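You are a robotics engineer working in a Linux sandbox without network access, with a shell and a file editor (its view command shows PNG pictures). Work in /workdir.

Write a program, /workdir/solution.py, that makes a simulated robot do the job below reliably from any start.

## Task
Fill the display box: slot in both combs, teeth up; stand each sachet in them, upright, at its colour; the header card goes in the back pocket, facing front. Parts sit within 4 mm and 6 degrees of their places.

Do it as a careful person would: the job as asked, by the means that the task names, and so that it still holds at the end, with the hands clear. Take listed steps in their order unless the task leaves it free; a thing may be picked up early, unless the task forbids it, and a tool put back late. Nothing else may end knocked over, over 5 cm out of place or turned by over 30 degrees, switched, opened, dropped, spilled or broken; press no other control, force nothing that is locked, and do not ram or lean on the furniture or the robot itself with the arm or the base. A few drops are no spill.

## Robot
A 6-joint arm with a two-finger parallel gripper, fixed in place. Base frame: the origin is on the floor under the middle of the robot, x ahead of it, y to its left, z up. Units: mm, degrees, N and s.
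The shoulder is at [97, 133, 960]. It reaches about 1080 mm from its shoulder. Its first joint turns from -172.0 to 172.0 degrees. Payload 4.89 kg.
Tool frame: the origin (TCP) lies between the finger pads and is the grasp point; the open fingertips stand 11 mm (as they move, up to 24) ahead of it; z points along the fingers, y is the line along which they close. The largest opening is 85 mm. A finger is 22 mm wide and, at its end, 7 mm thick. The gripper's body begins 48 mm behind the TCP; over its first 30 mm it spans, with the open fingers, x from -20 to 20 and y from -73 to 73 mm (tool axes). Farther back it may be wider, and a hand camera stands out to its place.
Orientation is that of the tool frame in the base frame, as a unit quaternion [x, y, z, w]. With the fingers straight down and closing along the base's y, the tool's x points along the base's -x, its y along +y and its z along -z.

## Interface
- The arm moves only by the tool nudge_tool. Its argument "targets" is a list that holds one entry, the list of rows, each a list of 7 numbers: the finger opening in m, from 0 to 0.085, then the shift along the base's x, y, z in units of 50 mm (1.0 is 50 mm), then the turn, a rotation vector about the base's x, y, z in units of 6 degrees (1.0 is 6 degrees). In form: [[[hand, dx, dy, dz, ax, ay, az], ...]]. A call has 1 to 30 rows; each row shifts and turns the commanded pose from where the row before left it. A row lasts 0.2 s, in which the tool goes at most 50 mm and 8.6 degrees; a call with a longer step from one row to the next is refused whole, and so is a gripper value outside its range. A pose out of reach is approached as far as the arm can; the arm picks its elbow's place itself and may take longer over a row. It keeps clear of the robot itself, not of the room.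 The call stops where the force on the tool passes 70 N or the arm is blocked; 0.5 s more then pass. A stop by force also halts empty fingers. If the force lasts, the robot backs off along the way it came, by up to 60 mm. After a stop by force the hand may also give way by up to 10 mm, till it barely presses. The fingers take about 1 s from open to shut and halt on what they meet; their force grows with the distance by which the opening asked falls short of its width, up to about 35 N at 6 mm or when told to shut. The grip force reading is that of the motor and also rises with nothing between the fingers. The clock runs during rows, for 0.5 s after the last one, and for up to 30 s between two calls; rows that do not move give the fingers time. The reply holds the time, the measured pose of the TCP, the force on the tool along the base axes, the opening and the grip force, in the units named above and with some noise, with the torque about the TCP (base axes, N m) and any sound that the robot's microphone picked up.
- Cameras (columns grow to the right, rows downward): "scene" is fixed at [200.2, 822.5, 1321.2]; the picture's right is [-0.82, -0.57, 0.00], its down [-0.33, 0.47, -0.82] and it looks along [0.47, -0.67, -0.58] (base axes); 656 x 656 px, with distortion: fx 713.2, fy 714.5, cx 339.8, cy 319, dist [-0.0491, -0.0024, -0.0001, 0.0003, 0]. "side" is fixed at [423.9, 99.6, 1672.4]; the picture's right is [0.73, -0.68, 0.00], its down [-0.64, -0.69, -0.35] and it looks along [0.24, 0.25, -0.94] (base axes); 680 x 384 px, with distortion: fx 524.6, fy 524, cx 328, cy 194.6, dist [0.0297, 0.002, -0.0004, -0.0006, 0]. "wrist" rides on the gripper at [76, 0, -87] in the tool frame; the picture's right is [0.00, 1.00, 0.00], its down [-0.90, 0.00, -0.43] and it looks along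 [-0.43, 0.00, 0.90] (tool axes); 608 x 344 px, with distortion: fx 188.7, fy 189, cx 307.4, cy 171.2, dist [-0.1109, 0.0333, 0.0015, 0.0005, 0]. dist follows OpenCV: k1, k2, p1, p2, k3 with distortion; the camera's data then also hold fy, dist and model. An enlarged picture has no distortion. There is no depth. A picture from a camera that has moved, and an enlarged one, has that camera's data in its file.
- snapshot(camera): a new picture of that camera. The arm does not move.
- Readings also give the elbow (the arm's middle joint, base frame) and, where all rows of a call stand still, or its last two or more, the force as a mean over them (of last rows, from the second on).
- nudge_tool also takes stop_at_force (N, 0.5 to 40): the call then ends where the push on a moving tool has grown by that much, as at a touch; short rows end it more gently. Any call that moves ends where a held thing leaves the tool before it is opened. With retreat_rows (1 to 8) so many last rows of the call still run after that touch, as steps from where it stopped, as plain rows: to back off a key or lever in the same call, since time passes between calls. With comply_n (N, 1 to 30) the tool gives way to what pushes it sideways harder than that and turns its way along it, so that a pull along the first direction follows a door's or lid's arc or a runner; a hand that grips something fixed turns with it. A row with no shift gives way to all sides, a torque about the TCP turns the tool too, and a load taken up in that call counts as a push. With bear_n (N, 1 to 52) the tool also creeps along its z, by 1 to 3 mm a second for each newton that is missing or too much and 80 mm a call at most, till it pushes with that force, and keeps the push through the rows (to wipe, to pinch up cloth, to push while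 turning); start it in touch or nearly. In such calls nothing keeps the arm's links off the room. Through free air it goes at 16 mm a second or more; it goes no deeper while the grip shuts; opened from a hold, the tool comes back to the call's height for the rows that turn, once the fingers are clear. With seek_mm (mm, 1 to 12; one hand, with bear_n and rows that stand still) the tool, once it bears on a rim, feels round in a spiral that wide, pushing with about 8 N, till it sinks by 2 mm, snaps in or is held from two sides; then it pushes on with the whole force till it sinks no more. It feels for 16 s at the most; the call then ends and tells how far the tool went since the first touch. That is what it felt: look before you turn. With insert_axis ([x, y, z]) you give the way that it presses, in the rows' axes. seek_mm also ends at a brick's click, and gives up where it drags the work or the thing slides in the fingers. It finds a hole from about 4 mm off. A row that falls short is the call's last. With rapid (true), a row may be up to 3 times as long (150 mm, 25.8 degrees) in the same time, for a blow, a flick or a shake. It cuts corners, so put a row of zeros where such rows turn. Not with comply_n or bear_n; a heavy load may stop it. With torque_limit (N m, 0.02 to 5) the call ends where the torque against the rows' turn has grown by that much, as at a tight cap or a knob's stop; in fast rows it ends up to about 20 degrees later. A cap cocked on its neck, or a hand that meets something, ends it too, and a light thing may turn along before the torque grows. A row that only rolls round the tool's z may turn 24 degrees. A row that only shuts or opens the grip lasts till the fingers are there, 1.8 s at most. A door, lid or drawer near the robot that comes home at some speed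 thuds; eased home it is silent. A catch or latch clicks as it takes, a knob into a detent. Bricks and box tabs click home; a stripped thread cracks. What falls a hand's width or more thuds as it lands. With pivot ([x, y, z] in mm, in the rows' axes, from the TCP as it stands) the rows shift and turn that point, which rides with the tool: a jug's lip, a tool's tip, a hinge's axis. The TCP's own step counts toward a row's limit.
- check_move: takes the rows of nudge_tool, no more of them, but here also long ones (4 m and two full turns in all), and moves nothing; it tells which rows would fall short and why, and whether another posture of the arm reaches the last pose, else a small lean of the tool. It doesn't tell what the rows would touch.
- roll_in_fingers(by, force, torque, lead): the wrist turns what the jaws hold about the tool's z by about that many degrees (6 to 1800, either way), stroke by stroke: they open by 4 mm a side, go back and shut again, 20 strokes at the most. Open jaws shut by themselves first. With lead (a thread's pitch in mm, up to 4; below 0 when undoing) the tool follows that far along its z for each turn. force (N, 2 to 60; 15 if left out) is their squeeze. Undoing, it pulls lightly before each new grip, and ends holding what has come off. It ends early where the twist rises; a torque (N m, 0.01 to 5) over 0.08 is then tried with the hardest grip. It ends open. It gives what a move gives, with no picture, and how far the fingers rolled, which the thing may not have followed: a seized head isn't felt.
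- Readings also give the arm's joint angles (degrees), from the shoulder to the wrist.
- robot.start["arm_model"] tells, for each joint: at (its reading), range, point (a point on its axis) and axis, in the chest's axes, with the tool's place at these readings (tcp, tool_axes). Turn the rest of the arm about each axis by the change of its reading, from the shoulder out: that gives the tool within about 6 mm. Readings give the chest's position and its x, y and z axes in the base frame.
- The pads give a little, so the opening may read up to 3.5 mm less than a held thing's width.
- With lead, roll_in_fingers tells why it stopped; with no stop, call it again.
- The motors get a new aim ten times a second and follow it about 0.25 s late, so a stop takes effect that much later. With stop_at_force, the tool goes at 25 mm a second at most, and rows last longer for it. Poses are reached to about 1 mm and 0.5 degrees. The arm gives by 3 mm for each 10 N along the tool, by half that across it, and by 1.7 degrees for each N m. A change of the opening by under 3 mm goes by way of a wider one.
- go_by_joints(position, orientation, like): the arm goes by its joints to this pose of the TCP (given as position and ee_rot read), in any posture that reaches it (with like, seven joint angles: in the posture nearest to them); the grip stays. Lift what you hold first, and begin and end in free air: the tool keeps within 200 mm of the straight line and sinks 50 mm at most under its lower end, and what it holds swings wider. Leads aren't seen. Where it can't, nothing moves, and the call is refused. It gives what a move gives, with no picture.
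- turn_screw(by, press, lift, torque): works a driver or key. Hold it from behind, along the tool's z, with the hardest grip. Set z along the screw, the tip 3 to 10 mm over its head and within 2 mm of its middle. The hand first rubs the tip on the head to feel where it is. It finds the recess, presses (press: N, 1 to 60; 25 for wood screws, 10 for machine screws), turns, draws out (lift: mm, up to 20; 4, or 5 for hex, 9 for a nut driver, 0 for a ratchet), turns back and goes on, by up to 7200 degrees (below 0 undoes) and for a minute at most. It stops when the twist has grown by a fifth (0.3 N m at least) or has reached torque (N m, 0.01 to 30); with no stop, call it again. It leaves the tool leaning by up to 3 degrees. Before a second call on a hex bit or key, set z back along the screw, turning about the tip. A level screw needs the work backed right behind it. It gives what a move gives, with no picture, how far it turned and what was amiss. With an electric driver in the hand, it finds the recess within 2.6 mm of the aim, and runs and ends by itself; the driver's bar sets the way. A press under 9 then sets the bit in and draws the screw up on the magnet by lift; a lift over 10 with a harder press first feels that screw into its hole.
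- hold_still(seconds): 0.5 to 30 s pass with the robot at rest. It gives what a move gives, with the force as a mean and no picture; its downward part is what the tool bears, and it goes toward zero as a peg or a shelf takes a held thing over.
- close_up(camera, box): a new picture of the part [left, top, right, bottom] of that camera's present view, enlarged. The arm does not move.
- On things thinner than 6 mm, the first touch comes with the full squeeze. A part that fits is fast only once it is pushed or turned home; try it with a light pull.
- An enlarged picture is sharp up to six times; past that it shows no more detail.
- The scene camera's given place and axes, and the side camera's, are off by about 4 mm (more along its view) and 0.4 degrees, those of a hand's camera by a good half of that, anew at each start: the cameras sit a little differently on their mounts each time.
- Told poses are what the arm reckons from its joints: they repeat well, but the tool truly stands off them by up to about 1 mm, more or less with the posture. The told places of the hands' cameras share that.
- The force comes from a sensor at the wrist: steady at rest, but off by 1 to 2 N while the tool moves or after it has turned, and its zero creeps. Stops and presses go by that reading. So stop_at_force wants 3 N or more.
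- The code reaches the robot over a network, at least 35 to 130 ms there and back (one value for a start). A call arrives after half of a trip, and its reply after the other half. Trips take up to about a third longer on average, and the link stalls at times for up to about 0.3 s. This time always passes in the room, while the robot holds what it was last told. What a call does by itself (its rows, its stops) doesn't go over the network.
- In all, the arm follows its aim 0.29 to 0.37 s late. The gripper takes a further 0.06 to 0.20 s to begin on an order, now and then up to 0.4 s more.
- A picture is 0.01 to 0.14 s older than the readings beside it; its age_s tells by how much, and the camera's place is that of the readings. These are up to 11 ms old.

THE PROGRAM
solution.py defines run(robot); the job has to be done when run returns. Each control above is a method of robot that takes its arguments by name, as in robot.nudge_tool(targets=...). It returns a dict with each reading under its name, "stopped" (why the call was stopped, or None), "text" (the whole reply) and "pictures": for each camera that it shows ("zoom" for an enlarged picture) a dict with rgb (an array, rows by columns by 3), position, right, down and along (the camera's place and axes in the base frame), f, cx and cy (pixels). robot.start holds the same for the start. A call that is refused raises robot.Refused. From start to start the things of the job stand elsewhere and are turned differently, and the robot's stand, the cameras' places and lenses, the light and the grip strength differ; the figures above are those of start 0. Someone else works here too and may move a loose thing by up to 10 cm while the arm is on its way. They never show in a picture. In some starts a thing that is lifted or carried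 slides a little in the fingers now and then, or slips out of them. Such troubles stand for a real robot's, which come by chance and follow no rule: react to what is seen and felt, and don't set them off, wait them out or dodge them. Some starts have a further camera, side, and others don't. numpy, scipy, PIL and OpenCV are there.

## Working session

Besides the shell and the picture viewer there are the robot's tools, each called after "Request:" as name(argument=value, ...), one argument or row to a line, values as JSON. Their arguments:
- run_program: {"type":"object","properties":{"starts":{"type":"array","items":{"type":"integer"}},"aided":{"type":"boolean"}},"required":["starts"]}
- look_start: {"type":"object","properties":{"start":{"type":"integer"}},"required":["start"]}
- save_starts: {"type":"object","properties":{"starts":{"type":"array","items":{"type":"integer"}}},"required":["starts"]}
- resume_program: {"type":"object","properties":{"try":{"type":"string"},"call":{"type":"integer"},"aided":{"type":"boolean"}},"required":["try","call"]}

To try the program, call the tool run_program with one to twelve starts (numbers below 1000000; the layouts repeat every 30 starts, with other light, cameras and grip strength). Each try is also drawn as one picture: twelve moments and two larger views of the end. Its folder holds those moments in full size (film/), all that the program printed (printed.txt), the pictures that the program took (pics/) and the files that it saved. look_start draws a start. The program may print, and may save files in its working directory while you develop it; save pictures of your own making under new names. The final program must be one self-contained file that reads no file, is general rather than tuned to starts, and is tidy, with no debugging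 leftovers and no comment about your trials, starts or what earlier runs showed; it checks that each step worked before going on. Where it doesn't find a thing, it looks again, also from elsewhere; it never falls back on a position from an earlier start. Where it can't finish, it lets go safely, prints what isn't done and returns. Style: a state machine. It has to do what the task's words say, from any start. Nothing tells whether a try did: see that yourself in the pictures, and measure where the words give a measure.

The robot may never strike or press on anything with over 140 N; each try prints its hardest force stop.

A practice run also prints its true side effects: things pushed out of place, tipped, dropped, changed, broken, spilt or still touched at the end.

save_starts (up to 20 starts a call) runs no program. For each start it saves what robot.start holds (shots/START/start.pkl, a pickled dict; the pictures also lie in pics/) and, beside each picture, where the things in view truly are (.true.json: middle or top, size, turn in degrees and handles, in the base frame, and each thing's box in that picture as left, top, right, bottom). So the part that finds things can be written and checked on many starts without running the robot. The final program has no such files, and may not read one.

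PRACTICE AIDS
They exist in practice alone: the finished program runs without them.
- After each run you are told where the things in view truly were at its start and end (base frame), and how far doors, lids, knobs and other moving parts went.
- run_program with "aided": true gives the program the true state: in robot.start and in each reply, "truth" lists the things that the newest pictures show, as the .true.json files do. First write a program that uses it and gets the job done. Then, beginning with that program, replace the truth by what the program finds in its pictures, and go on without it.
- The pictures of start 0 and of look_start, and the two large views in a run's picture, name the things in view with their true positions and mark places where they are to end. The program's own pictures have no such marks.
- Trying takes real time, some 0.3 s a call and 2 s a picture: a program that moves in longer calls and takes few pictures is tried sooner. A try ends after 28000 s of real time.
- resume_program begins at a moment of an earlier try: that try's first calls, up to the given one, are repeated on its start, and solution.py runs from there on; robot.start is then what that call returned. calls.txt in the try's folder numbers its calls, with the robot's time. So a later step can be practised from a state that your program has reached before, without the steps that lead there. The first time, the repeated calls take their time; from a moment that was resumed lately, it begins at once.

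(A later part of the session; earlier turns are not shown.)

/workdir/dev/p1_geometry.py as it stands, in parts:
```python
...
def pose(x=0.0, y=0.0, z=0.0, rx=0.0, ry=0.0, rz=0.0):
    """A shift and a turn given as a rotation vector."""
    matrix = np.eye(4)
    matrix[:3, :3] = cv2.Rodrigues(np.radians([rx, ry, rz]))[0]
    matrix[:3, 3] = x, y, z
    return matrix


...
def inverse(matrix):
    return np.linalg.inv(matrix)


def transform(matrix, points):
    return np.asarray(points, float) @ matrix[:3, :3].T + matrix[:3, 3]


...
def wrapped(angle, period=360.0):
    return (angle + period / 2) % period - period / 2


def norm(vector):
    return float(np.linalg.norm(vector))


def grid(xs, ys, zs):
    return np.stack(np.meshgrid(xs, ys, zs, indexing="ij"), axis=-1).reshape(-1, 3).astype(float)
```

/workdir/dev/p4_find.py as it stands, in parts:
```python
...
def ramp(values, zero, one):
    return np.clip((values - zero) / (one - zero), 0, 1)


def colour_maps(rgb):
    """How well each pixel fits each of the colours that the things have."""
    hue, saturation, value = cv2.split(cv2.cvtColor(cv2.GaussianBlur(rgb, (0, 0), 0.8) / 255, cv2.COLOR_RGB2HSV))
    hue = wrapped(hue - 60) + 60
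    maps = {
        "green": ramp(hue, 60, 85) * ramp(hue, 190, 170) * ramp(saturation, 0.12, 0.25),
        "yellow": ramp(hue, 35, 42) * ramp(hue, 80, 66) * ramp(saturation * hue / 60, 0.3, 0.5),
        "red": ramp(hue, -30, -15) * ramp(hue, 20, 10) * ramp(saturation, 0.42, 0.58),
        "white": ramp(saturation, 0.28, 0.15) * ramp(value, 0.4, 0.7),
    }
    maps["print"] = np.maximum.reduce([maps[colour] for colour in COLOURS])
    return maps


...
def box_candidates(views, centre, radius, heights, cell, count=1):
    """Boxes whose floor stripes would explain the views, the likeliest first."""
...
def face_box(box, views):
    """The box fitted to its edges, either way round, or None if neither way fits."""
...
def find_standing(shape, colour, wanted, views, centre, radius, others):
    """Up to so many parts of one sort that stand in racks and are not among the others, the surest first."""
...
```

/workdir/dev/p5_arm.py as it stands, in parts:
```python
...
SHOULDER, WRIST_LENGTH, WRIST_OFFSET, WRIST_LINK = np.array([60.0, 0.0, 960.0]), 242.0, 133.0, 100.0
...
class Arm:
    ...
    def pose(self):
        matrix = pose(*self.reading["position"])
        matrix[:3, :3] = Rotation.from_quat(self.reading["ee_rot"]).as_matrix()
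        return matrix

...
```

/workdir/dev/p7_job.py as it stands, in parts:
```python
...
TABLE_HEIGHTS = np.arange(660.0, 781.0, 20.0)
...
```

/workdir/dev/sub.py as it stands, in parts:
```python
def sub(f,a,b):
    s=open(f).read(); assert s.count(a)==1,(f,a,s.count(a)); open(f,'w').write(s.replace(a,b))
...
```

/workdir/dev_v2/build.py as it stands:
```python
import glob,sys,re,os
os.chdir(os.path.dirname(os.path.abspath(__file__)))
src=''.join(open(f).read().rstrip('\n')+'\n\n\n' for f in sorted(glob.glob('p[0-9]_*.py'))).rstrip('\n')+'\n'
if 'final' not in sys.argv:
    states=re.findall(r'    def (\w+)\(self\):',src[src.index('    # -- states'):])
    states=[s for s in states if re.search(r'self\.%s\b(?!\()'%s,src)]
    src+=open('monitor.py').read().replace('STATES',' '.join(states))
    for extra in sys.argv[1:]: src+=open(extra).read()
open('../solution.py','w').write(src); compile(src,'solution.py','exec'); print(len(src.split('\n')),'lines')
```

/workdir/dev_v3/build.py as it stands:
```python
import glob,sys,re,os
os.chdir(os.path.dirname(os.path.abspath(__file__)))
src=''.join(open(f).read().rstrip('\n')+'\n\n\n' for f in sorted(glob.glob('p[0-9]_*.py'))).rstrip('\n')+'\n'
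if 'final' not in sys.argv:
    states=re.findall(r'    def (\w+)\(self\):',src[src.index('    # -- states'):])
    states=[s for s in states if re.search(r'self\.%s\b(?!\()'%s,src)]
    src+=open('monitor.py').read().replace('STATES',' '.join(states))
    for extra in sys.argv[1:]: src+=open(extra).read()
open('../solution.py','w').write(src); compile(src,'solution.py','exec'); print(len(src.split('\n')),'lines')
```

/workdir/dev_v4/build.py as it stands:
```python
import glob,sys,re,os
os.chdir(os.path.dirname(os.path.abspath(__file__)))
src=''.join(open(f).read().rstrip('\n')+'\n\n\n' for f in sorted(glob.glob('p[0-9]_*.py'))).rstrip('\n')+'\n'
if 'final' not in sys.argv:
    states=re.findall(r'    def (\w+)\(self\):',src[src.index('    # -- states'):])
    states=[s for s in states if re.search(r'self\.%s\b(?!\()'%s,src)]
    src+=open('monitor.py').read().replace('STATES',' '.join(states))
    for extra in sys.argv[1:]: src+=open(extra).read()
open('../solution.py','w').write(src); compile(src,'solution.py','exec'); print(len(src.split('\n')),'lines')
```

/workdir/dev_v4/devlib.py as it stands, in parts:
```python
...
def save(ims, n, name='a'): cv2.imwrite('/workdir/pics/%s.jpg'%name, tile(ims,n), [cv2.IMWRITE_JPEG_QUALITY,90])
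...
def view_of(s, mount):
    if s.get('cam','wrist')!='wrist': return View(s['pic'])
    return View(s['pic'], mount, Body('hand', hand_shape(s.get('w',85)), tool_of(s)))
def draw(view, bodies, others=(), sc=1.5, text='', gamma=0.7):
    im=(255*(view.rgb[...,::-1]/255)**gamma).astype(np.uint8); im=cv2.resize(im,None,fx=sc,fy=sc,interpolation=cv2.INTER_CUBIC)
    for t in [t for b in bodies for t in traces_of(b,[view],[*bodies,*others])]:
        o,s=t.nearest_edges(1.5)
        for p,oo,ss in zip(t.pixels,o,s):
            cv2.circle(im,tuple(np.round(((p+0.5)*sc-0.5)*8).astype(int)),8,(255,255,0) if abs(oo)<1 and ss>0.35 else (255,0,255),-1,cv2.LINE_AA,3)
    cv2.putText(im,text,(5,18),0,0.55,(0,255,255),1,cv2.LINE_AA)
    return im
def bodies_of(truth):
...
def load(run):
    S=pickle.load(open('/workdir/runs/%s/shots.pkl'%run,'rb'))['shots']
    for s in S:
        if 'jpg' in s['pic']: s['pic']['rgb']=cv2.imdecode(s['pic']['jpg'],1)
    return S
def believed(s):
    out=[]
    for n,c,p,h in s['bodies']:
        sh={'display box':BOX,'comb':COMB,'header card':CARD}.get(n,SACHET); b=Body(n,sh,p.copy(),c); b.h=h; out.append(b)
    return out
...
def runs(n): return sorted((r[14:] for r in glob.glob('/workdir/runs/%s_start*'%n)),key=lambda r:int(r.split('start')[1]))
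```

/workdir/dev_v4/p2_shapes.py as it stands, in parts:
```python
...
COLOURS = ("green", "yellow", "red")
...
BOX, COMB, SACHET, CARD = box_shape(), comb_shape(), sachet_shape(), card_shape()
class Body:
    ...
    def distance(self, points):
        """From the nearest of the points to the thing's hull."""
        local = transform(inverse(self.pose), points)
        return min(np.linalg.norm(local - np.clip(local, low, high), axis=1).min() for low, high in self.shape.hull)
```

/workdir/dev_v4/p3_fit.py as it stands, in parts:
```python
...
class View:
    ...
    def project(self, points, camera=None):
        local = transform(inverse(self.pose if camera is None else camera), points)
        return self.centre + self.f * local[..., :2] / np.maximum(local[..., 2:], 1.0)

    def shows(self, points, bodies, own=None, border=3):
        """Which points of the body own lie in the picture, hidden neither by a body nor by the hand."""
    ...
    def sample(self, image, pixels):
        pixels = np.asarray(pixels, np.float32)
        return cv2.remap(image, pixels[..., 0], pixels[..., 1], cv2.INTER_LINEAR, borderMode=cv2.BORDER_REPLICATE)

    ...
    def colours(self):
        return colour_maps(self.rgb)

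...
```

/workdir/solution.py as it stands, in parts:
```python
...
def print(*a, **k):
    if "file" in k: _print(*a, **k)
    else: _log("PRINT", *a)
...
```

```bash
cd /workdir/dev; cat > t30.py <<'E'
from devlib import *
S=load(sys.argv[1]); ims=[]
for i in map(int,sys.argv[2:]):
    s=S[i]; v=view_of(s,s['mount']); ims.append(draw(v,believed(s),sc=1.0,text='%d %s'%(i,s['tag']),gamma=1.0))
save(ims,2)
E
python3 t30.py 020_start101 87 88 92 93 99 96
```

```text
(no output)
```

View /workdir/pics/a.jpg

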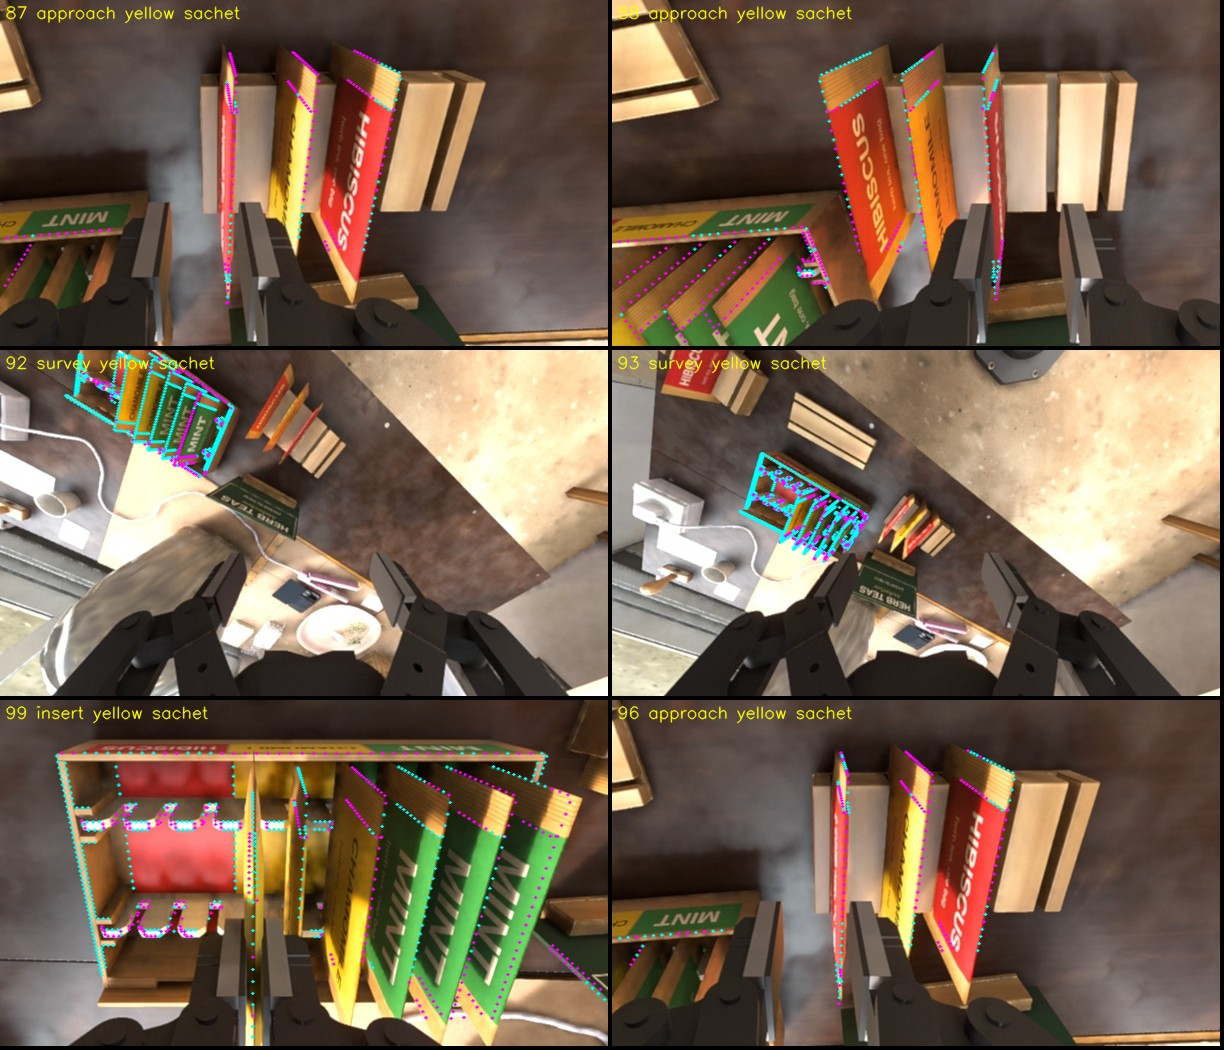

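```bash
cd /workdir/runs/019_start101; awk '$1>=355' calls.txt | awk '{printf "%s:%s%s ", $1,$2,($4=="close_up"?"P":"")}'; echo; cd /workdir/dev; cat > t31.py <<'E'
from devlib import *
import json
run=sys.argv[1]; ims=[]
for i in sys.argv[2:]:
    im=cv2.imread('/workdir/runs/%s/pics/%03d_zoom.png'%(run,int(i))); j=json.load(open('/workdir/runs/%s/pics/%03d_zoom.json'%(run,int(i))))
    cv2.putText(im,'%s %s'%(i,j['position']),(5,18),0,0.55,(0,255,255),1,cv2.LINE_AA); ims.append(im)
save(ims,2 if len(ims)<7 else 3)
E
ls ../runs/019_start101/pics | tail -44 | grep png | tr '\n' ' '; ls ../runs/019_start101/film
```

```text
355:597.3P 356:598.4 357:600.0 358:604.0 359:607.7 360:609.1 361:610.3 362:610.3P 363:611.3 364:612.9 365:616.7 366:620.4 367:621.9 368:623.1 369:623.2P 370:624.2 371:625.8 372:629.5 373:631.3 374:632.5 375:633.7 376:633.8P 377:634.8 378:640.8 379:644.6 380:647.0 381:648.7 382:649.9 383:650.0P 384:654.2 385:654.2P 386:658.1 387:658.2P 388:660.9 389:661.9 390:663.3 391:663.3P 392:666.1 393:667.0 394:668.4 395:668.5P 396:671.2 397:672.1 398:673.7 399:673.8P 400:676.5 401:677.5 402:679.8 403:679.9P 404:682.6 405:682.6P 406:683.7 407:685.2 408:689.3 409:691.2 410:693.3 411:694.5 412:694.6P 413:695.6 414:697.0 415:701.0 416:704.6 417:706.0 418:708.8 419:710.2 420:711.6 421:712.9 422:714.3 423:715.5 424:719.4 425:720.8 426:722.0 427:723.1 428:727.1 429:728.4 430:729.6 431:730.6 432:734.5 433:735.8 434:737.0 435:738.2 436:742.1 437:743.5 438:745.4 439:746.6 440:748.5 441:749.7 442:751.5 443:752.9 444:754.5 445:758.9 446:758.9P 447:760.8 448:760.9P 449:763.8 450:763.9P 
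374_zoom.png 376_zoom.png 385_zoom.png 387_zoom.png 389_zoom.png 396_zoom.png 399_zoom.png 406_zoom.png 413_zoom.png 421_zoom.png 428_zoom.png 430_zoom.png 432_zoom.png 437_zoom.png 441_zoom.png 445_zoom.png 449_zoom.png 451_zoom.png 458_zoom.png 494_zoom.png 496_zoom.png 498_zoom.png 00_0s.png
01_30s.png
02_75s.png
03_103s.png
04_135s.png
05_173s.png
06_246s.png
07_311s.png
08_389s.png
09_483s.png
10_663s.png
11_764s.png
```

```bash
cd /workdir/dev; ls ../runs/019_start101/pics | grep png | tail -32 | tr '\n' ' '; python3 t31.py 019_start101 385 387 389 396 399 406 413 421 428 430 432 437
```

```text
324_zoom.png 326_zoom.png 334_zoom.png 336_zoom.png 344_zoom.png 347_zoom.png 354_zoom.png 356_zoom.png 365_zoom.png 367_zoom.png 374_zoom.png 376_zoom.png 385_zoom.png 387_zoom.png 389_zoom.png 396_zoom.png 399_zoom.png 406_zoom.png 413_zoom.png 421_zoom.png 428_zoom.png 430_zoom.png 432_zoom.png 437_zoom.png 441_zoom.png 445_zoom.png 449_zoom.png 451_zoom.png 458_zoom.png 494_zoom.png 496_zoom.png 498_zoom.png 
```

View /workdir/pics/a.jpg

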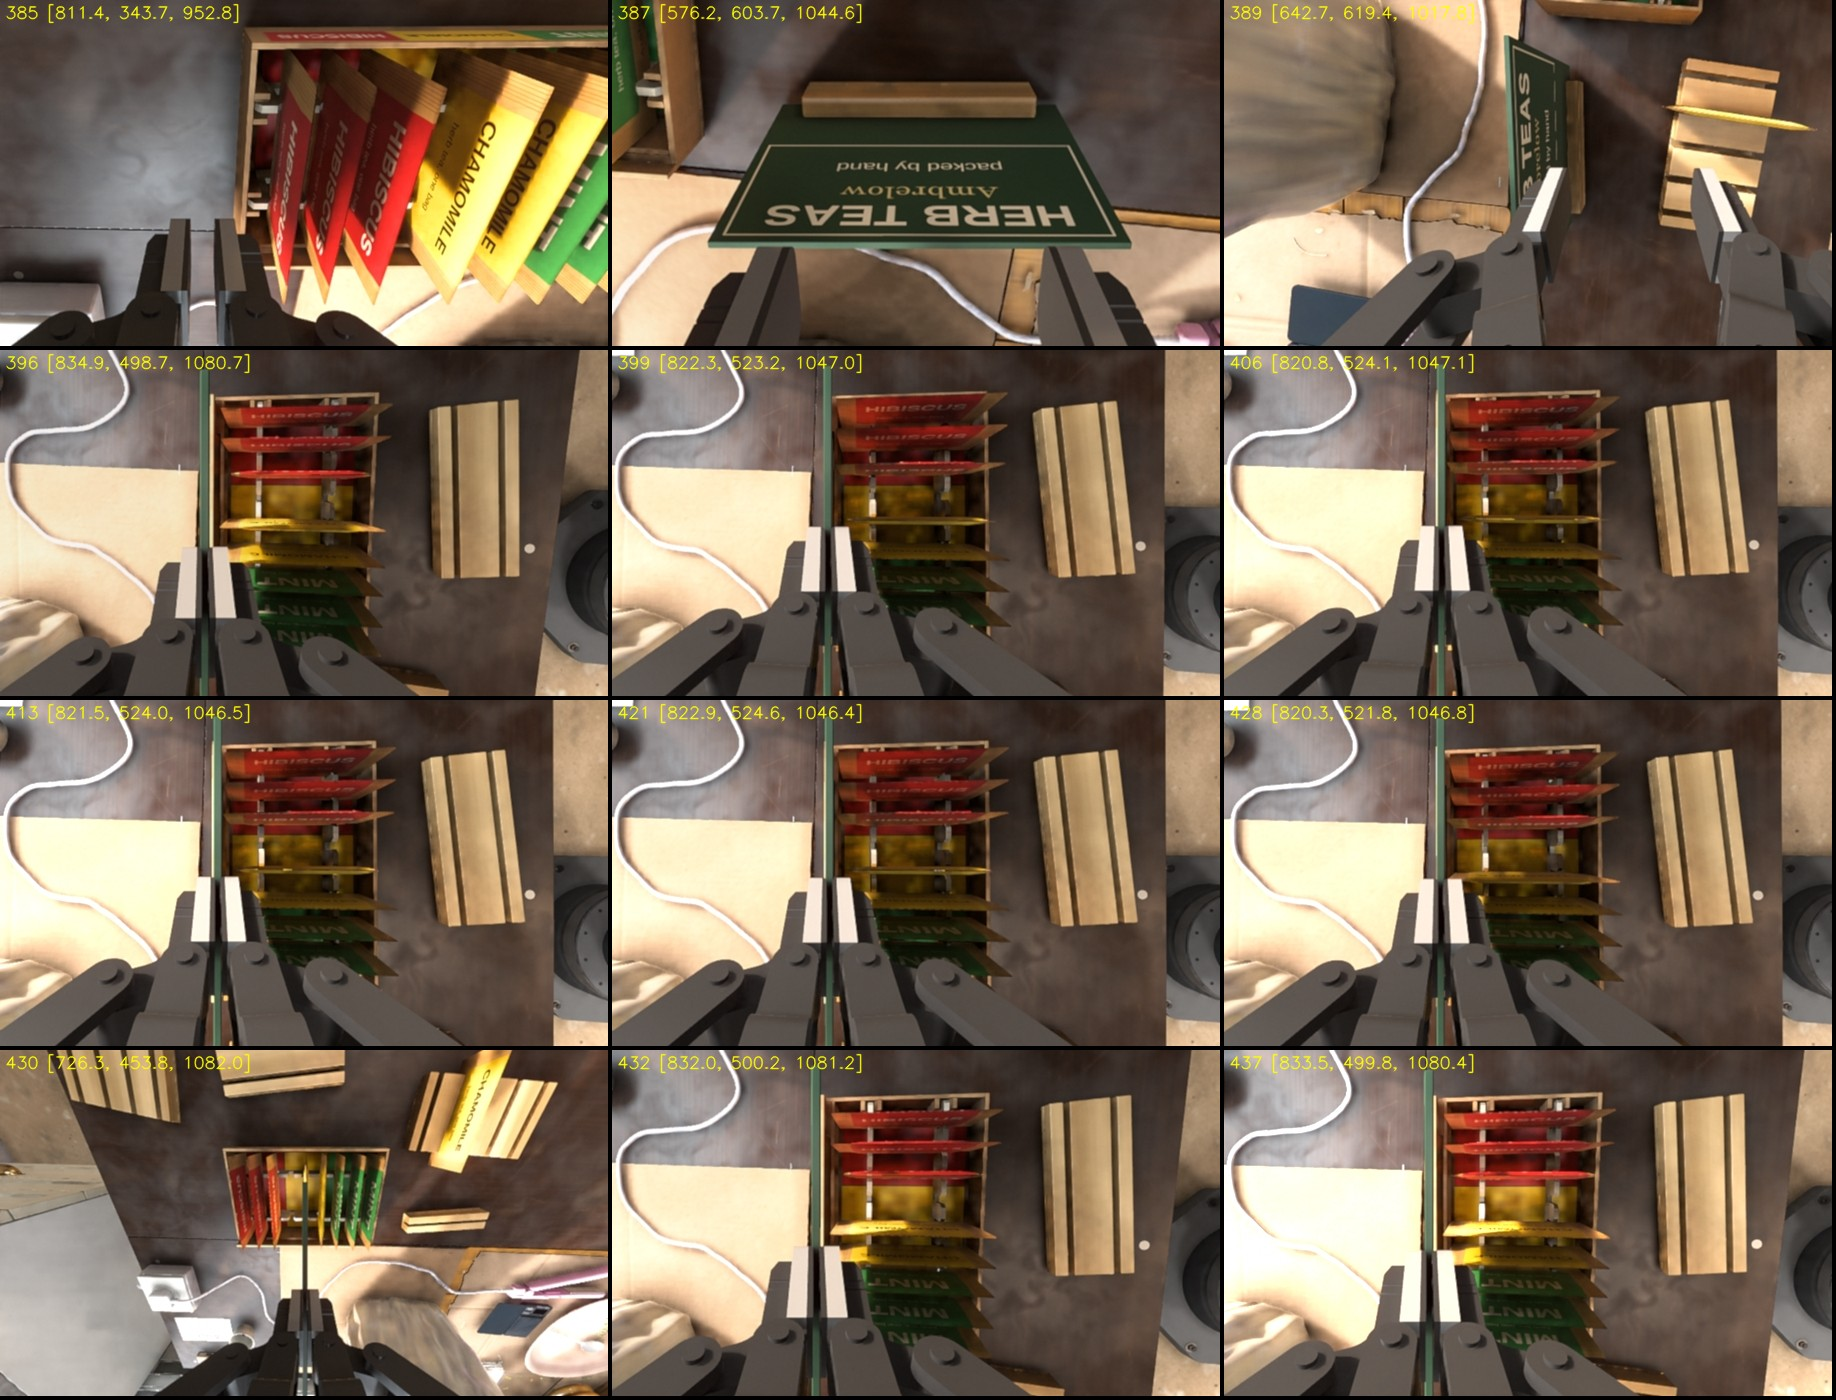

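```bash
cd /workdir; awk '$1>=338 && $1<=357' runs/019_start101/calls.txt | tr '\n' ';'; cat > dev/probe.py <<'E'
import numpy as np
def run(robot):
    s=robot.start
    print({k:s[k] for k in ("position","ee_rot","gripper_width","contact_force","stopped") if k in s})
    seen=set()
    for cam in ("scene","wrist"):
        for t in robot.snapshot(camera=cam)["truth"]:
            if t["name"] in ("header card","display box") and t["name"] not in seen:
                seen.add(t["name"]); print({k:v for k,v in t.items() if k not in ("box","handles")})
E
cp dev/probe.py solution.py
```

```text
338 567.4 s nudge_tool;339 568.7 s nudge_tool;340 570.3 s nudge_tool;341 571.9 s nudge_tool;342 572.0 s close_up;343 578.0 s nudge_tool;344 578.1 s close_up;345 582.3 s nudge_tool;346 582.4 s close_up;347 584.2 s nudge_tool;348 586.9 s nudge_tool;349 589.1 s nudge_tool;350 590.7 s nudge_tool;351 591.9 s nudge_tool;352 594.4 s nudge_tool;353 594.5 s close_up;354 597.2 s nudge_tool;355 597.3 s close_up;356 598.4 s nudge_tool;357 600.0 s nudge_tool;
```

Request:
resume_program(
  try="019_start101",
  call=359,
  aided=true,
)

```text
start 101: the program ran to its end; ended at 608 s after 2 calls; force stops 0; side effects: db header is still touched; picture: runs/021_start101/film.png
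truly, at the start (base frame, mm): display box middle [789.0, 505.0, 748.0], turned -43.0 degrees; card comb middle [684.0, 357.0, 745.0], turned -39.0 degrees; card comb middle [707.0, 386.0, 745.0], turned -39.0 degrees; mint sachet middle [820.0, 284.0, 764.0], turned 35.0 degrees; mint sachet middle [540.0, 610.0, 764.0], turned 42.0 degrees; mint sachet middle [874.0, 208.0, 764.0], turned 35.0 degrees; chamomile sachet middle [582.0, 564.0, 764.0], turned 42.0 degrees; chamomile sachet middle [856.0, 234.0, 764.0], turned 35.0 degrees; chamomile sachet middle [519.0, 633.0, 764.0], turned 42.0 degrees; hibiscus sachet middle [838.0, 259.0, 764.0], turned 35.0 degrees; hibiscus sachet middle [561.0, 587.0, 764.0], turned 42.0 degrees; hibiscus sachet middle [602.0, 541.0, 764.0], turned 42.0 degrees; header card middle [649.0, 693.0, 791.0], turned -39.0 degrees; comb rack middle [696.0, 372.0, 728.0], turned 51.0 degrees; sachet rack middle [561.0, 587.0, 734.0], turned -48.0 degrees
truly, at the end (base frame, mm): display box middle [786.0, 507.0, 748.0], turned -43.0 degrees; card comb middle [804.0, 526.0, 745.0], turned -43.0 degrees; card comb middle [762.0, 482.0, 745.0], turned -43.0 degrees; mint sachet middle [753.0, 534.0, 776.0], turned 47.0 degrees; mint sachet middle [736.0, 549.0, 776.0], turned 47.0 degrees; mint sachet middle [721.0, 564.0, 776.0], turned 47.0 degrees; chamomile sachet middle [582.0, 564.0, 764.0], turned 42.0 degrees; chamomile sachet middle [767.0, 520.0, 776.0], turned 47.0 degrees; chamomile sachet middle [785.0, 504.0, 776.0], turned 47.0 degrees; hibiscus sachet middle [830.0, 461.0, 776.0], turned 47.0 degrees; hibiscus sachet middle [846.0, 446.0, 776.0], turned 47.0 degrees; hibiscus sachet middle [815.0, 476.0, 776.0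], turned 47.0 degrees; header card middle [822.0, 551.0, 832.0], turned -44.0 degrees; crimping iron cord middle [879.0, 681.0, 729.0]; comb rack middle [696.0, 372.0, 728.0], turned 51.0 degrees; card rack middle [649.0, 692.0, 733.0], turned 51.0 degrees
truly, parts that move: crimping iron jaw turns from 16 (shut) to 0 (open) degrees: 16 at the start, 16 to 16 on the way, 16 at the end
{'position': [817.5, 546.5, 914.4], 'ee_rot': [0.91, -0.373, 0.177, 0.027], 'gripper_width': 2.8, 'contact_force': [0.0, 0.6, 0.9], 'stopped': "stopped in row 16: the force on the tool changed by as much as was asked; the commanded pose now lies on the row's line, as far along as the tool got"}
{'name': 'display box', 'centre': [786.0, 507.0, 748.0], 'size': [214.0, 134.0, 57.0], 'yaw': -43.0, 'tilt': 0, 'foot_top_z': [720.0, 777.0]}
{'name': 'header card', 'centre': [822.0, 551.0, 832.0], 'size': [150.0, 3.0, 135.0], 'yaw': -44.0, 'tilt': 5, 'foot_top_z': [764.0, 900.0]}
```

Request:
resume_program(
  try="019_start101",
  call=358,
  aided=true,
)

```text
start 101: the program ran to its end; ended at 604 s after 2 calls; force stops 0; side effects: db header is still touched; picture: runs/022_start101/film.png
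truly, at the start (base frame, mm): display box middle [789.0, 505.0, 748.0], turned -43.0 degrees; card comb middle [684.0, 357.0, 745.0], turned -39.0 degrees; card comb middle [707.0, 386.0, 745.0], turned -39.0 degrees; mint sachet middle [820.0, 284.0, 764.0], turned 35.0 degrees; mint sachet middle [540.0, 610.0, 764.0], turned 42.0 degrees; mint sachet middle [874.0, 208.0, 764.0], turned 35.0 degrees; chamomile sachet middle [582.0, 564.0, 764.0], turned 42.0 degrees; chamomile sachet middle [856.0, 234.0, 764.0], turned 35.0 degrees; chamomile sachet middle [519.0, 633.0, 764.0], turned 42.0 degrees; hibiscus sachet middle [838.0, 259.0, 764.0], turned 35.0 degrees; hibiscus sachet middle [561.0, 587.0, 764.0], turned 42.0 degrees; hibiscus sachet middle [602.0, 541.0, 764.0], turned 42.0 degrees; header card middle [649.0, 693.0, 791.0], turned -39.0 degrees; comb rack middle [696.0, 372.0, 728.0], turned 51.0 degrees; sachet rack middle [561.0, 587.0, 734.0], turned -48.0 degrees
truly, at the end (base frame, mm): display box middle [786.0, 507.0, 748.0], turned -43.0 degrees; card comb middle [804.0, 526.0, 745.0], turned -43.0 degrees; card comb middle [762.0, 482.0, 745.0], turned -43.0 degrees; mint sachet middle [753.0, 534.0, 776.0], turned 47.0 degrees; mint sachet middle [736.0, 549.0, 776.0], turned 47.0 degrees; mint sachet middle [721.0, 564.0, 776.0], turned 47.0 degrees; chamomile sachet middle [582.0, 564.0, 764.0], turned 42.0 degrees; chamomile sachet middle [767.0, 520.0, 776.0], turned 47.0 degrees; chamomile sachet middle [785.0, 504.0, 776.0], turned 47.0 degrees; hibiscus sachet middle [830.0, 461.0, 776.0], turned 47.0 degrees; hibiscus sachet middle [846.0, 446.0, 776.0], turned 47.0 degrees; hibiscus sachet middle [815.0, 476.0, 776.0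], turned 47.0 degrees; header card middle [823.0, 551.0, 846.0], turned -44.0 degrees; crimping iron cord middle [879.0, 681.0, 729.0]; leaf sack middle [837.0, 827.0, 908.0], turned -45.0 degrees; comb rack middle [696.0, 372.0, 728.0], turned 51.0 degrees
truly, parts that move: crimping iron jaw turns from 16 (shut) to 0 (open) degrees: 16 at the start, 16 to 16 on the way, 16 at the end
{'position': [817.6, 547.1, 928.5], 'ee_rot': [0.91, -0.373, 0.177, 0.028], 'gripper_width': 2.8, 'contact_force': [-0.5, -0.4, -0.8], 'stopped': None}
{'name': 'display box', 'centre': [786.0, 507.0, 748.0], 'size': [214.0, 134.0, 57.0], 'yaw': -43.0, 'tilt': 0, 'foot_top_z': [720.0, 777.0]}
{'name': 'header card', 'centre': [823.0, 551.0, 846.0], 'size': [150.0, 3.0, 135.0], 'yaw': -44.0, 'tilt': 5, 'foot_top_z': [778.0, 913.0]}
```

```bash
cd /workdir; grep -n -A28 "STATE carry header" runs/020_start101/log.txt | cut -c1-230
```

```text
1046:STATE carry header card | header card cpu 74
1047-    #388 t673 n9 d[ 172.8 -151.3   68.1] -> [818.0, 536.7, 974.8] F[-0.1, 0.5, -0.4] T[-0.08, -0.02, -0.06] w2.8 q7 -106 
1048-      miss [0.6 0.1 0.1] [-0.04, 0.16, -0.26]
1049-    #389 shot 119 f 363
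1050-  fit display box v1 agree 0.79 colour 0.54 moved [-0.1 -0.4 -0.   0.   0.   0. ] err [-0.6 -0.4  1.2] yaw -0.4 tilt 0/0.0
1051-STATE insert header card | header card cpu 74
1052-    #390 t676 n6 d[ -6.3  11.7 -39.1] -> [811.6, 548.5, 935.4] F[-0.5, 0.1, 0.3] T[0.0, -0.05, 0.05] w2.8 q7 -104 
1053-      miss [0.2 0.1 0.3] [0.2, 0.01, -0.08]
1054-    #391 shot 120 f 327
1055-  fit display box v1 agree 0.98 colour 0.77 moved [-0.3  0.3  0.  -0.   0.  -0. ] err [-1.  -0.1  1.2] yaw -0.4 tilt 0/0.0
1056-    #392 t677 n1 d[-0.1  0.5  0.1] -> [811.7, 548.4, 935.7] F[-0.6, 0.1, 0.4] T[0.02, -0.05, 0.05] w2.8 q7 -104 
1057-      miss [0.8 0.3 0.2] [0.21, 0.01, -0.08]
1058-    #393 t684 n30 d[  1.9   2.2 -35.4] -> [814.7, 551.8, 899.8] F[0.5, -0.5, 0.0] T[0.09, 0.06, 0.0] w2.8 q7 -103 
1059-    #394 t686 n7 d[ 0.4  0.5 -8.3] -> [815.2, 552.2, 891.3] F[0.4, 0.3, -0.1] T[-0.03, 0.07, -0.03] w2.8 q7 -103 
1060-      miss [ 0.3 -1.3  1. ] [-0.2, -0.05, 0.36]
1061-    #395 t690 n15 d[ 5.  -7.3 -8.3] -> [819.4, 545.4, 883.6] F[0.1, 0.2, -0.4] T[-0.07, 0.03, 0.0] w2.8 q7 -105 
1062-      miss [-0.4 -0.8 -0.2] [-0.27, 0.04, 0.04]
1063-    #396 t691 n3 d[ 0.7  0.6 -2.9] -> [820.5, 546.0, 880.8] F[0.1, -0.2, 0.0] T[0.03, 0.01, 0.02] w2.8 q7 -105 
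1064-      miss [ 0.  -0.9 -0.2] [-0.25, -0.15, 0.14]
1065-    #397 t693 n4 d[ -0.2  -0.2 -11.3] -> [820.7, 546.1, 869.5] F[0.6, 0.4, -0.3] T[-0.03, 0.07, 0.01] w2.8 q7 -105 
1066-      miss [ 0.1 -1.1 -0.1] [-0.22, -0.16, -0.01]
1067-STATE release header card | header card cpu 74
1068-    #398 t694 n3 d[0. 0. 0.] -> [820.7, 546.1, 869.6] F[0.4, 0.2, -0.4] T[0.0, -0.01, 0.01] w10.0 q7 -105 
1069-    #399 t696 n4 d[-2.8 -3.1 49.8] -> [817.4, 542.9, 919.4] F[-0.6, -0.7, -0.9] T[0.08, -0.12, 0.02] w10.0 q7 -105 
1070-      miss [-0.2 -0.2 -0.3] [-0.12, -0.09, -0.0]
1071-STATE check header card | header card cpu 74
1072-    #400 t700 n16 d[-27.3 -25.1  41.8] -> [790.2, 518.2, 961.3] F[0.9, 0.7, 0.0] T[-0.07, 0.14, -0.08] w10.0 q7 -20 
1073-      miss [-0.6  0.4 -0.2] [0.03, 0.25, -0.04]
1074-    #401 shot 121 f 610
```

Request:
resume_program(
  try="019_start101",
  call=357,
  aided=true,
)

```text
start 101: the program ran to its end; ended at 600 s after 2 calls; force stops 0; side effects: db header is still touched; picture: runs/023_start101/film.png
truly, at the start (base frame, mm): display box middle [789.0, 505.0, 748.0], turned -43.0 degrees; card comb middle [684.0, 357.0, 745.0], turned -39.0 degrees; card comb middle [707.0, 386.0, 745.0], turned -39.0 degrees; mint sachet middle [820.0, 284.0, 764.0], turned 35.0 degrees; mint sachet middle [540.0, 610.0, 764.0], turned 42.0 degrees; mint sachet middle [874.0, 208.0, 764.0], turned 35.0 degrees; chamomile sachet middle [582.0, 564.0, 764.0], turned 42.0 degrees; chamomile sachet middle [856.0, 234.0, 764.0], turned 35.0 degrees; chamomile sachet middle [519.0, 633.0, 764.0], turned 42.0 degrees; hibiscus sachet middle [838.0, 259.0, 764.0], turned 35.0 degrees; hibiscus sachet middle [561.0, 587.0, 764.0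], turned 42.0 degrees; hibiscus sachet middle [602.0, 541.0, 764.0], turned 42.0 degrees; header card middle [649.0, 693.0, 791.0], turned -39.0 degrees; comb rack middle [696.0, 372.0, 728.0], turned 51.0 degrees; sachet rack middle [561.0, 587.0, 734.0], turned -48.0 degrees
truly, at the end (base frame, mm): display box middle [786.0, 507.0, 748.0], turned -43.0 degrees; card comb middle [804.0, 526.0, 745.0], turned -43.0 degrees; card comb middle [762.0, 482.0, 745.0], turned -43.0 degrees; mint sachet middle [753.0, 534.0, 776.0], turned 47.0 degrees; mint sachet middle [736.0, 549.0, 776.0], turned 47.0 degrees; mint sachet middle [721.0, 564.0, 776.0], turned 47.0 degrees; chamomile sachet middle [582.0, 564.0, 764.0], turned 42.0 degrees; chamomile sachet middle [767.0, 520.0, 776.0], turned 47.0 degrees; chamomile sachet middle [785.0, 504.0, 776.0], turned 47.0 degrees; hibiscus sachet middle [830.0, 461.0, 776.0], turned 47.0 degrees; hibiscus sachet middle [846.0, 446.0, 776.0], turned 47.0 degrees; hibiscus sachet middle [815.0, 476.0, 776.0], turned 47.0 degrees; header card middle [824.0, 549.0, 852.0], turned -44.0 degrees; crimping iron cord middle [879.0, 681.0, 729.0]; leaf sack middle [837.0, 827.0, 908.0], turned -45.0 degrees; card rack middle [649.0, 692.0, 733.0], turned 51.0 degrees
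truly, parts that move: crimping iron jaw turns from 16 (shut) to 0 (open) degrees: 16 at the start, 16 to 16 on the way, 16 at the end
{'position': [810.1, 550.6, 934.0], 'ee_rot': [0.898, -0.37, 0.237, 0.039], 'gripper_width': 2.8, 'contact_force': [0.8, 0.1, 0.6], 'stopped': "stopped in row 5: the force on the tool changed by as much as was asked; the commanded pose now lies on the row's line, as far along as the tool got"}
{'name': 'display box', 'centre': [786.0, 507.0, 748.0], 'size': [214.0, 134.0, 57.0], 'yaw': -43.0, 'tilt': 0, 'foot_top_z': [720.0, 777.0]}
{'name': 'header card', 'centre': [824.0, 549.0, 852.0], 'size': [150.0, 3.0, 135.0], 'yaw': -44.0, 'tilt': 9, 'foot_top_z': [777.0, 928.0]}
```

```bash
cd /workdir/dev; python3 build.py final; ls ../runs/*/shots.pkl | cut -d/ -f3 | cut -d_ -f1 | uniq -c | tr '\n' ' '; du -sh ../runs; df -h /workdir | tail -1; cat > t32.py <<'E'
from devlib import *
from multiprocessing import Pool
def job(run):
    out=[]
    try: S=load(run)
    except Exception as e: return out
    for i,s in enumerate(S):
        if not s.get('truth') or s['cam']!='wrist' or not s['tag'].startswith(('approach','check','inspect','survey')) or 'mount' not in s: continue
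        v=view_of(s,s['mount']); B=bodies_of([t for t in s['truth'] if t.get('tilt',0)<=3]); 
        blur=cv2.GaussianBlur(v.rgb,(0,0),0.8)
        for b in B:
            if b.shape is not SACHET: continue
            for cls,pts in ((b.colour,grid(np.linspace(-36,36,9),0,(74,44))),('kraft',grid((-50.5,50.5),0,(70,60,50,40)))):
                P=transform(b.pose,pts); eye=transform(inverse(b.pose),v.pose[:3,3])-pts; 
                ok=v.shows(P,[o for o in B if o is not b])&(np.abs(eye[:,1])>0.25*np.linalg.norm(eye,axis=1))
                if ok.sum()>=4:
                    rgb=v.sample(blur,v.project(P[ok])[None])[0]
                    out.append((run,i,s['tag'].split()[0],cls,b.pose[2,3]>730,*np.median(rgb,axis=0)))
    return out
if __name__=='__main__':
    R=[r for n in ('013','014','015','016','017','018','020') for r in runs(n)]
    with Pool(2) as p: D=sum(p.map(job,R),[])
    pickle.dump(D,open('/tmp/colours.pkl','wb')); print(len(R),len(D))
E
time python3 t32.py
```

```text
1447 lines
      1 006       1 007       8 008       4 010       4 011      12 012      12 013      12 014      12 015       2 016      12 017      12 018       2 020 3.7G	../runs
/dev/vda        252G  5.2G   77G   7% /
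64 12925
real	0m31.006s
user	0m56.202s
sys	0m2.046s
```

```bash
cd /workdir/dev; cat > t33.py <<'E'
from devlib import *
D=pickle.load(open('/tmp/colours.pkl','rb'))
rgb=np.array([d[5:] for d in D],np.float32); cls=np.array([d[3] for d in D])
h,s,v=cv2.split(cv2.cvtColor(rgb[None]/255,cv2.COLOR_RGB2HSV)); h,s,v=wrapped(h[0]-60)+60,s[0],v[0]
im=np.full((620,1500,3),255,np.uint8)
col={'green':(0,160,0),'yellow':(0,200,230),'red':(0,0,220),'kraft':(120,60,60)}
for c in ('kraft','green','red','yellow'):
    for hh,ss in zip(h[cls==c],s[cls==c]): cv2.circle(im,(int((hh+30)*7),int(600-ss*590)),1,col[c],-1)
for x in range(-30,180,10): cv2.putText(im,str(x),(int((x+30)*7),615),0,0.4,(0,0,0)); cv2.line(im,(int((x+30)*7),600),(int((x+30)*7),0),(220,220,220),1) if x%30==0 else 0
for y in (0.2,0.4,0.6,0.8): cv2.putText(im,str(y),(0,int(600-y*590)),0,0.4,(0,0,0))
cv2.imwrite('/workdir/pics/a.png',im)
for c in col: print(c,(cls==c).sum(),'hue',np.percentile(h[cls==c],[0.5,2,10,50,90,98,99.5]),'sat',np.percentile(s[cls==c],[0.5,2,10,50,90,98]))
E
python3 t33.py
```

```text
green 2708 hue [ 57.62  70.11  94.49 117.07 127.5  131.47 133.53] sat [0.35 0.4  0.47 0.53 0.59 0.67]
yellow 2297 hue [29.63 33.22 38.27 43.79 48.3  51.81 60.01] sat [0.37 0.65 0.79 0.86 0.91 0.94]
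red 2359 hue [-0.78 -0.31  0.68  2.76  8.01 12.28 16.37] sat [0.61 0.66 0.72 0.78 0.84 0.88]
kraft 5561 hue [21.71 23.76 27.71 32.7  37.57 47.52 66.55] sat [0.45 0.49 0.55 0.63 0.72 0.78]
```

View /workdir/pics/a.png

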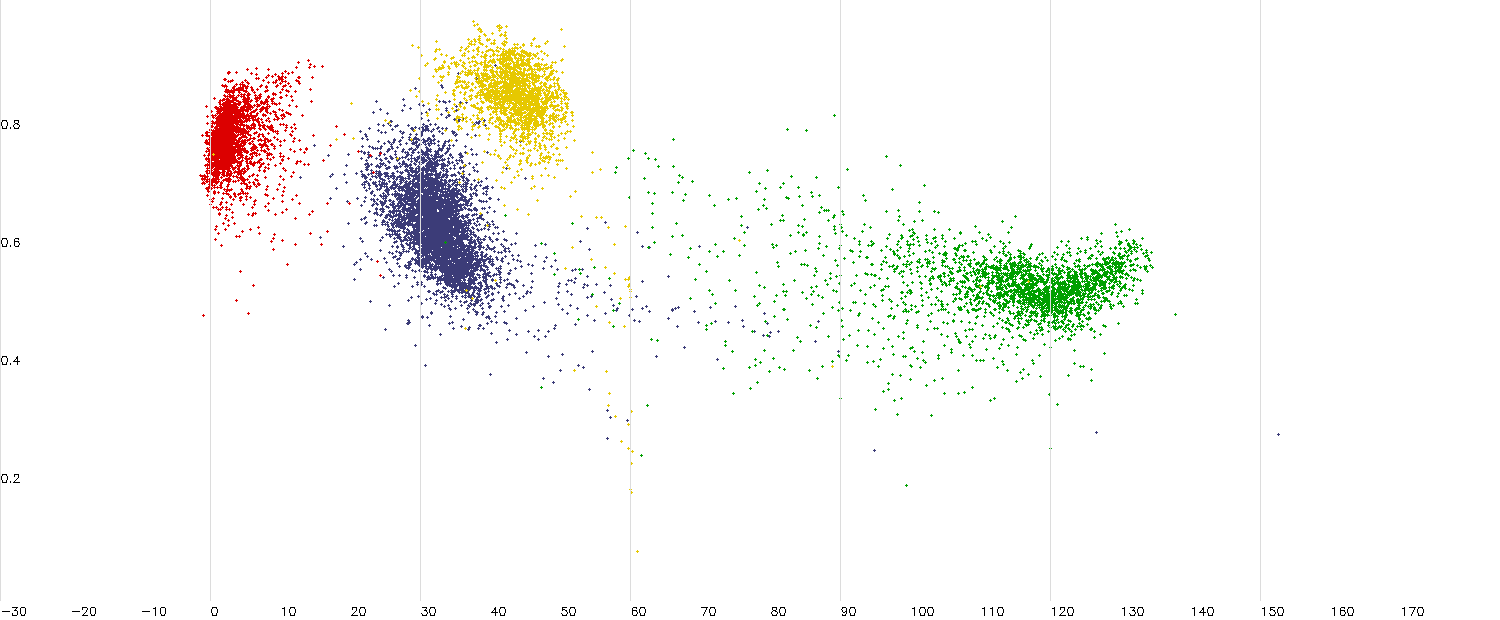

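```bash
cd /workdir/dev; cat > t33.py <<'E'
from devlib import *
D=pickle.load(open('/tmp/colours.pkl','rb'))
rgb=np.array([d[5:] for d in D],np.float32); cls=np.array([d[3] for d in D]); tag=np.array([d[2] for d in D])
h,s,v=cv2.split(cv2.cvtColor(rgb[None]/255,cv2.COLOR_RGB2HSV)); h,s,v=wrapped(h[0]-60)+60,s[0],v[0]
rules={'y old':ramp(h,35,42)*ramp(h,80,66)*ramp(s*h/60,.3,.5),
 'y 70':ramp(s+h/70,1.22,1.36)*ramp(h,22,30)*ramp(h,80,66),
 'y 60':ramp(s+h/60,1.28,1.44)*ramp(h,22,30)*ramp(h,72,62),
 'y 50':ramp(s+h/50,1.38,1.56)*ramp(h,22,30)*ramp(h,72,62),
 'y sh':ramp(s*h,23,30)*ramp(h,72,62),
 'g old':ramp(h,60,85)*ramp(s,.12,.25),'g new':ramp(h,58,75)*ramp(s,.12,.25),
 'r old':ramp(h,20,10)*ramp(s,.42,.58),'r new':ramp(h,22,12)*ramp(s,.42,.58)}
for n,m in rules.items():
    print(n,' | '.join('%s mean %.3f <.2 %.3f >.5 %.3f'%(c[:3],m[cls==c].mean(),(m[cls==c]<.2).mean(),(m[cls==c]>.5).mean()) for c in ('yellow','kraft','green','red')))
import re
for col in COLOURS:
    C=[]
    for f in glob.glob('/workdir/runs/01[3-8]*/log.txt')+glob.glob('/workdir/runs/020*/log.txt'):
        st=''
        for l in open(f):
            if l.startswith('STATE'): st=l.split()[1]
            m=re.match(r'  fit %s sachet v\d agree (\S+) colour (\S+) .* err \[(.*)\] yaw'%col,l)
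            if m and st!='survey' and np.linalg.norm(np.array(m.group(3).split(),float))<3 and float(m.group(1))>.4: C.append(float(m.group(2)))
    print(col,len(C),np.percentile(C,[0,0.5,1,2,5,10,50]))
E
python3 t33.py
```

```text
y old yel mean 0.860 <.2 0.066 >.5 0.881 | kra mean 0.042 <.2 0.936 >.5 0.024 | gre mean 0.023 <.2 0.970 >.5 0.023 | red mean 0.000 <.2 1.000 >.5 0.000
y 70 yel mean 0.973 <.2 0.015 >.5 0.977 | kra mean 0.021 <.2 0.968 >.5 0.016 | gre mean 0.022 <.2 0.970 >.5 0.021 | red mean 0.000 <.2 1.000 >.5 0.000
y 60 yel mean 0.977 <.2 0.014 >.5 0.980 | kra mean 0.029 <.2 0.952 >.5 0.021 | gre mean 0.014 <.2 0.981 >.5 0.014 | red mean 0.000 <.2 1.000 >.5 0.000
y 50 yel mean 0.980 <.2 0.009 >.5 0.982 | kra mean 0.038 <.2 0.936 >.5 0.027 | gre mean 0.015 <.2 0.980 >.5 0.016 | red mean 0.000 <.2 1.000 >.5 0.000
y sh yel mean 0.977 <.2 0.013 >.5 0.981 | kra mean 0.042 <.2 0.924 >.5 0.027 | gre mean 0.013 <.2 0.981 >.5 0.014 | red mean 0.000 <.2 1.000 >.5 0.000
g old yel mean 0.002 <.2 0.998 >.5 0.002 | kra mean 0.004 <.2 0.994 >.5 0.003 | gre mean 0.973 <.2 0.014 >.5 0.976 | red mean 0.000 <.2 1.000 >.5 0.000
g new yel mean 0.003 <.2 0.998 >.5 0.002 | kra mean 0.005 <.2 0.993 >.5 0.005 | gre mean 0.984 <.2 0.008 >.5 0.984 | red mean 0.000 <.2 1.000 >.5 0.000
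r old yel mean 0.001 <.2 1.000 >.5 0.000 | kra mean 0.001 <.2 0.999 >.5 0.000 | gre mean 0.000 <.2 1.000 >.5 0.000 | red mean 0.986 <.2 0.004 >.5 0.993
r new yel mean 0.001 <.2 0.999 >.5 0.000 | kra mean 0.001 <.2 0.997 >.5 0.001 | gre mean 0.000 <.2 1.000 >.5 0.000 | red mean 0.993 <.2 0.003 >.5 0.995
green 557 [0.26 0.34 0.49 0.6  0.65 0.72 0.94]
yellow 684 [0.   0.   0.   0.04 0.08 0.13 0.86]
red 539 [0.57 0.6  0.62 0.64 0.72 0.78 0.98]
```

```bash
cd /workdir/dev; cat sub.py; python3 - <<'E'
from sub import *
sub('p4_find.py','''        "green": ramp(hue, 60, 85) * ramp(hue, 190, 170) * ramp(saturation, 0.12, 0.25),
        "yellow": ramp(hue, 35, 42) * ramp(hue, 80, 66) * ramp(saturation * hue / 60, 0.3, 0.5),
        "red": ramp(hue, -30, -15) * ramp(hue, 20, 10) * ramp(saturation, 0.42, 0.58),''','''        "green": ramp(hue, 59, 80) * ramp(hue, 190, 170) * ramp(saturation, 0.12, 0.25),
        "yellow": ramp(hue, 22, 30) * ramp(hue, 76, 64) * ramp(saturation + hue / 70, 1.22, 1.36),
        "red": ramp(hue, -30, -15) * ramp(hue, 21, 11) * ramp(saturation, 0.42, 0.58),''')
E
cat > t34.py <<'E'
# offline replay of box finding and of every survey
from devlib import *
from multiprocessing import Pool
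import pickle
def job(run):
    S=load(run); out=[]
    st=int(run.split('start')[1])
    s=[s for s in S if s['tag'].startswith('find_box')][-1]; v=view_of(s,np.zeros(6))
    tb=[t for t in s['truth'] if t['name']=='display box']
    if tb:
        spot=np.r_[np.array(tb[0]['centre'][:2])+(40,-30),720]; c=box_candidates([v],spot,330,TABLE_HEIGHTS,4.0)[:2]
        b=next((b for b in (face_box(k,[v]) for k in c) if b),None)
        if b is None or norm(b.pose[:2,3]-tb[0]['centre'][:2])>15: out.append('BOX missed')
    groups=[]
    for i,s in enumerate(S):
        if s['tag'].startswith('survey'):
            if groups and groups[-1][-1]==i-1: groups[-1].append(i)
            else: groups.append([i])
    n=0
    for g in groups:
        s=S[g[3]]; views=[view_of(S[i],s['mount']) for i in g[:4]]; B=[b for b in believed(s) if b.shape is BOX or b.h=='box']; box=B[0]
        T={(t['name'],tuple(t['centre'])):t for i in g for t in S[i]['truth']}.values()
        TB=[b for b in bodies_of(T) if b.shape is not BOX and box.distance(b.pose[:3,3][None])>3]
        front=box.pose@pose(rz=0 if box.pose[:2,1]@(box.pose[:2,3]-SHOULDER[:2])>0 else 180); found=[]
        for shape,colour in ((CARD,None),(SACHET,'red'),(SACHET,'yellow'),(SACHET,'green'),(COMB,None)):
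            mine=[b for b in TB if b.shape is shape and b.colour==colour]
            if not mine: continue
            f=find_standing(shape,colour,len(mine),views,transform(front,(0,-60,4)),480,B+found); found+=f; n+=len(mine)
            bad=[p for p in f if min(norm(p.pose[:3,3]-m.pose[:3,3]) for m in mine)>8]
            if len(f)<len(mine) or bad: out.append('%d %s: %d/%d, wrong %s'%(g[0],mine[0].name,len(f),len(mine),[round(min(norm(p.pose[:3,3]-m.pose[:3,3]) for m in mine)) for p in bad]))
    return run,n,out
if __name__=='__main__':
    R=[r for n in sys.argv[1:] for r in runs(n)]
    with Pool(2) as p: D=p.map(job,R)
    print(len(D),'runs',sum(d[1] for d in D),'parts')
    for r,n,o in D:
        if o: print(r,o)
E
time OMP_NUM_THREADS=1 python3 t34.py 014 015 017 018 020
```

```text
def sub(f,a,b):
    s=open(f).read(); assert s.count(a)==1,(f,a,s.count(a)); open(f,'w').write(s.replace(a,b))
def between(f,a,b,new):
    s=open(f).read(); assert s.count(a)==1,(f,a,s.count(a)); i=s.index(a); j=s.index(b,i); open(f,'w').write(s[:i]+new+s[j:])
50 runs 769 parts
015_start73 ['6 mint sachet: 3/3, wrong [169]']
017_start68 ['34 header card: 1/1, wrong [18]', '34 mint sachet: 1/2, wrong []', '43 mint sachet: 2/2, wrong [481]', '54 mint sachet: 0/1, wrong []', '86 header card: 1/1, wrong [30]', '86 mint sachet: 1/1, wrong [501]', '93 mint sachet: 1/1, wrong [480]', '100 mint sachet: 0/1, wrong []', '117 mint sachet: 1/1, wrong [480]']
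017_start70 ['6 header card: 1/1, wrong [43]', '63 header card: 0/1, wrong []']
017_start74 ['6 hibiscus sachet: 2/3, wrong []']
017_start75 ['22 header card: 1/1, wrong [12]', '22 hibiscus sachet: 2/3, wrong []', '22 mint sachet: 2/3, wrong []', '59 mint sachet: 0/1, wrong []', '80 header card: 1/1, wrong [22]']
018_start66 ['30 mint sachet: 2/3, wrong []', '49 mint sachet: 1/1, wrong [345]', '56 mint sachet: 0/1, wrong []', '90 header card: 1/1, wrong [12]', '90 mint sachet: 0/1, wrong []', '109 mint sachet: 0/1, wrong []']
018_start77 ['6 chamomile sachet: 2/3, wrong []']
018_start84 ['6 mint sachet: 2/3, wrong []', '20 mint sachet: 1/3, wrong []']
020_start101 ['83 header card: 1/1, wrong [12]']
real	5m8.751s
user	9m3.135s
sys	0m7.624s
```

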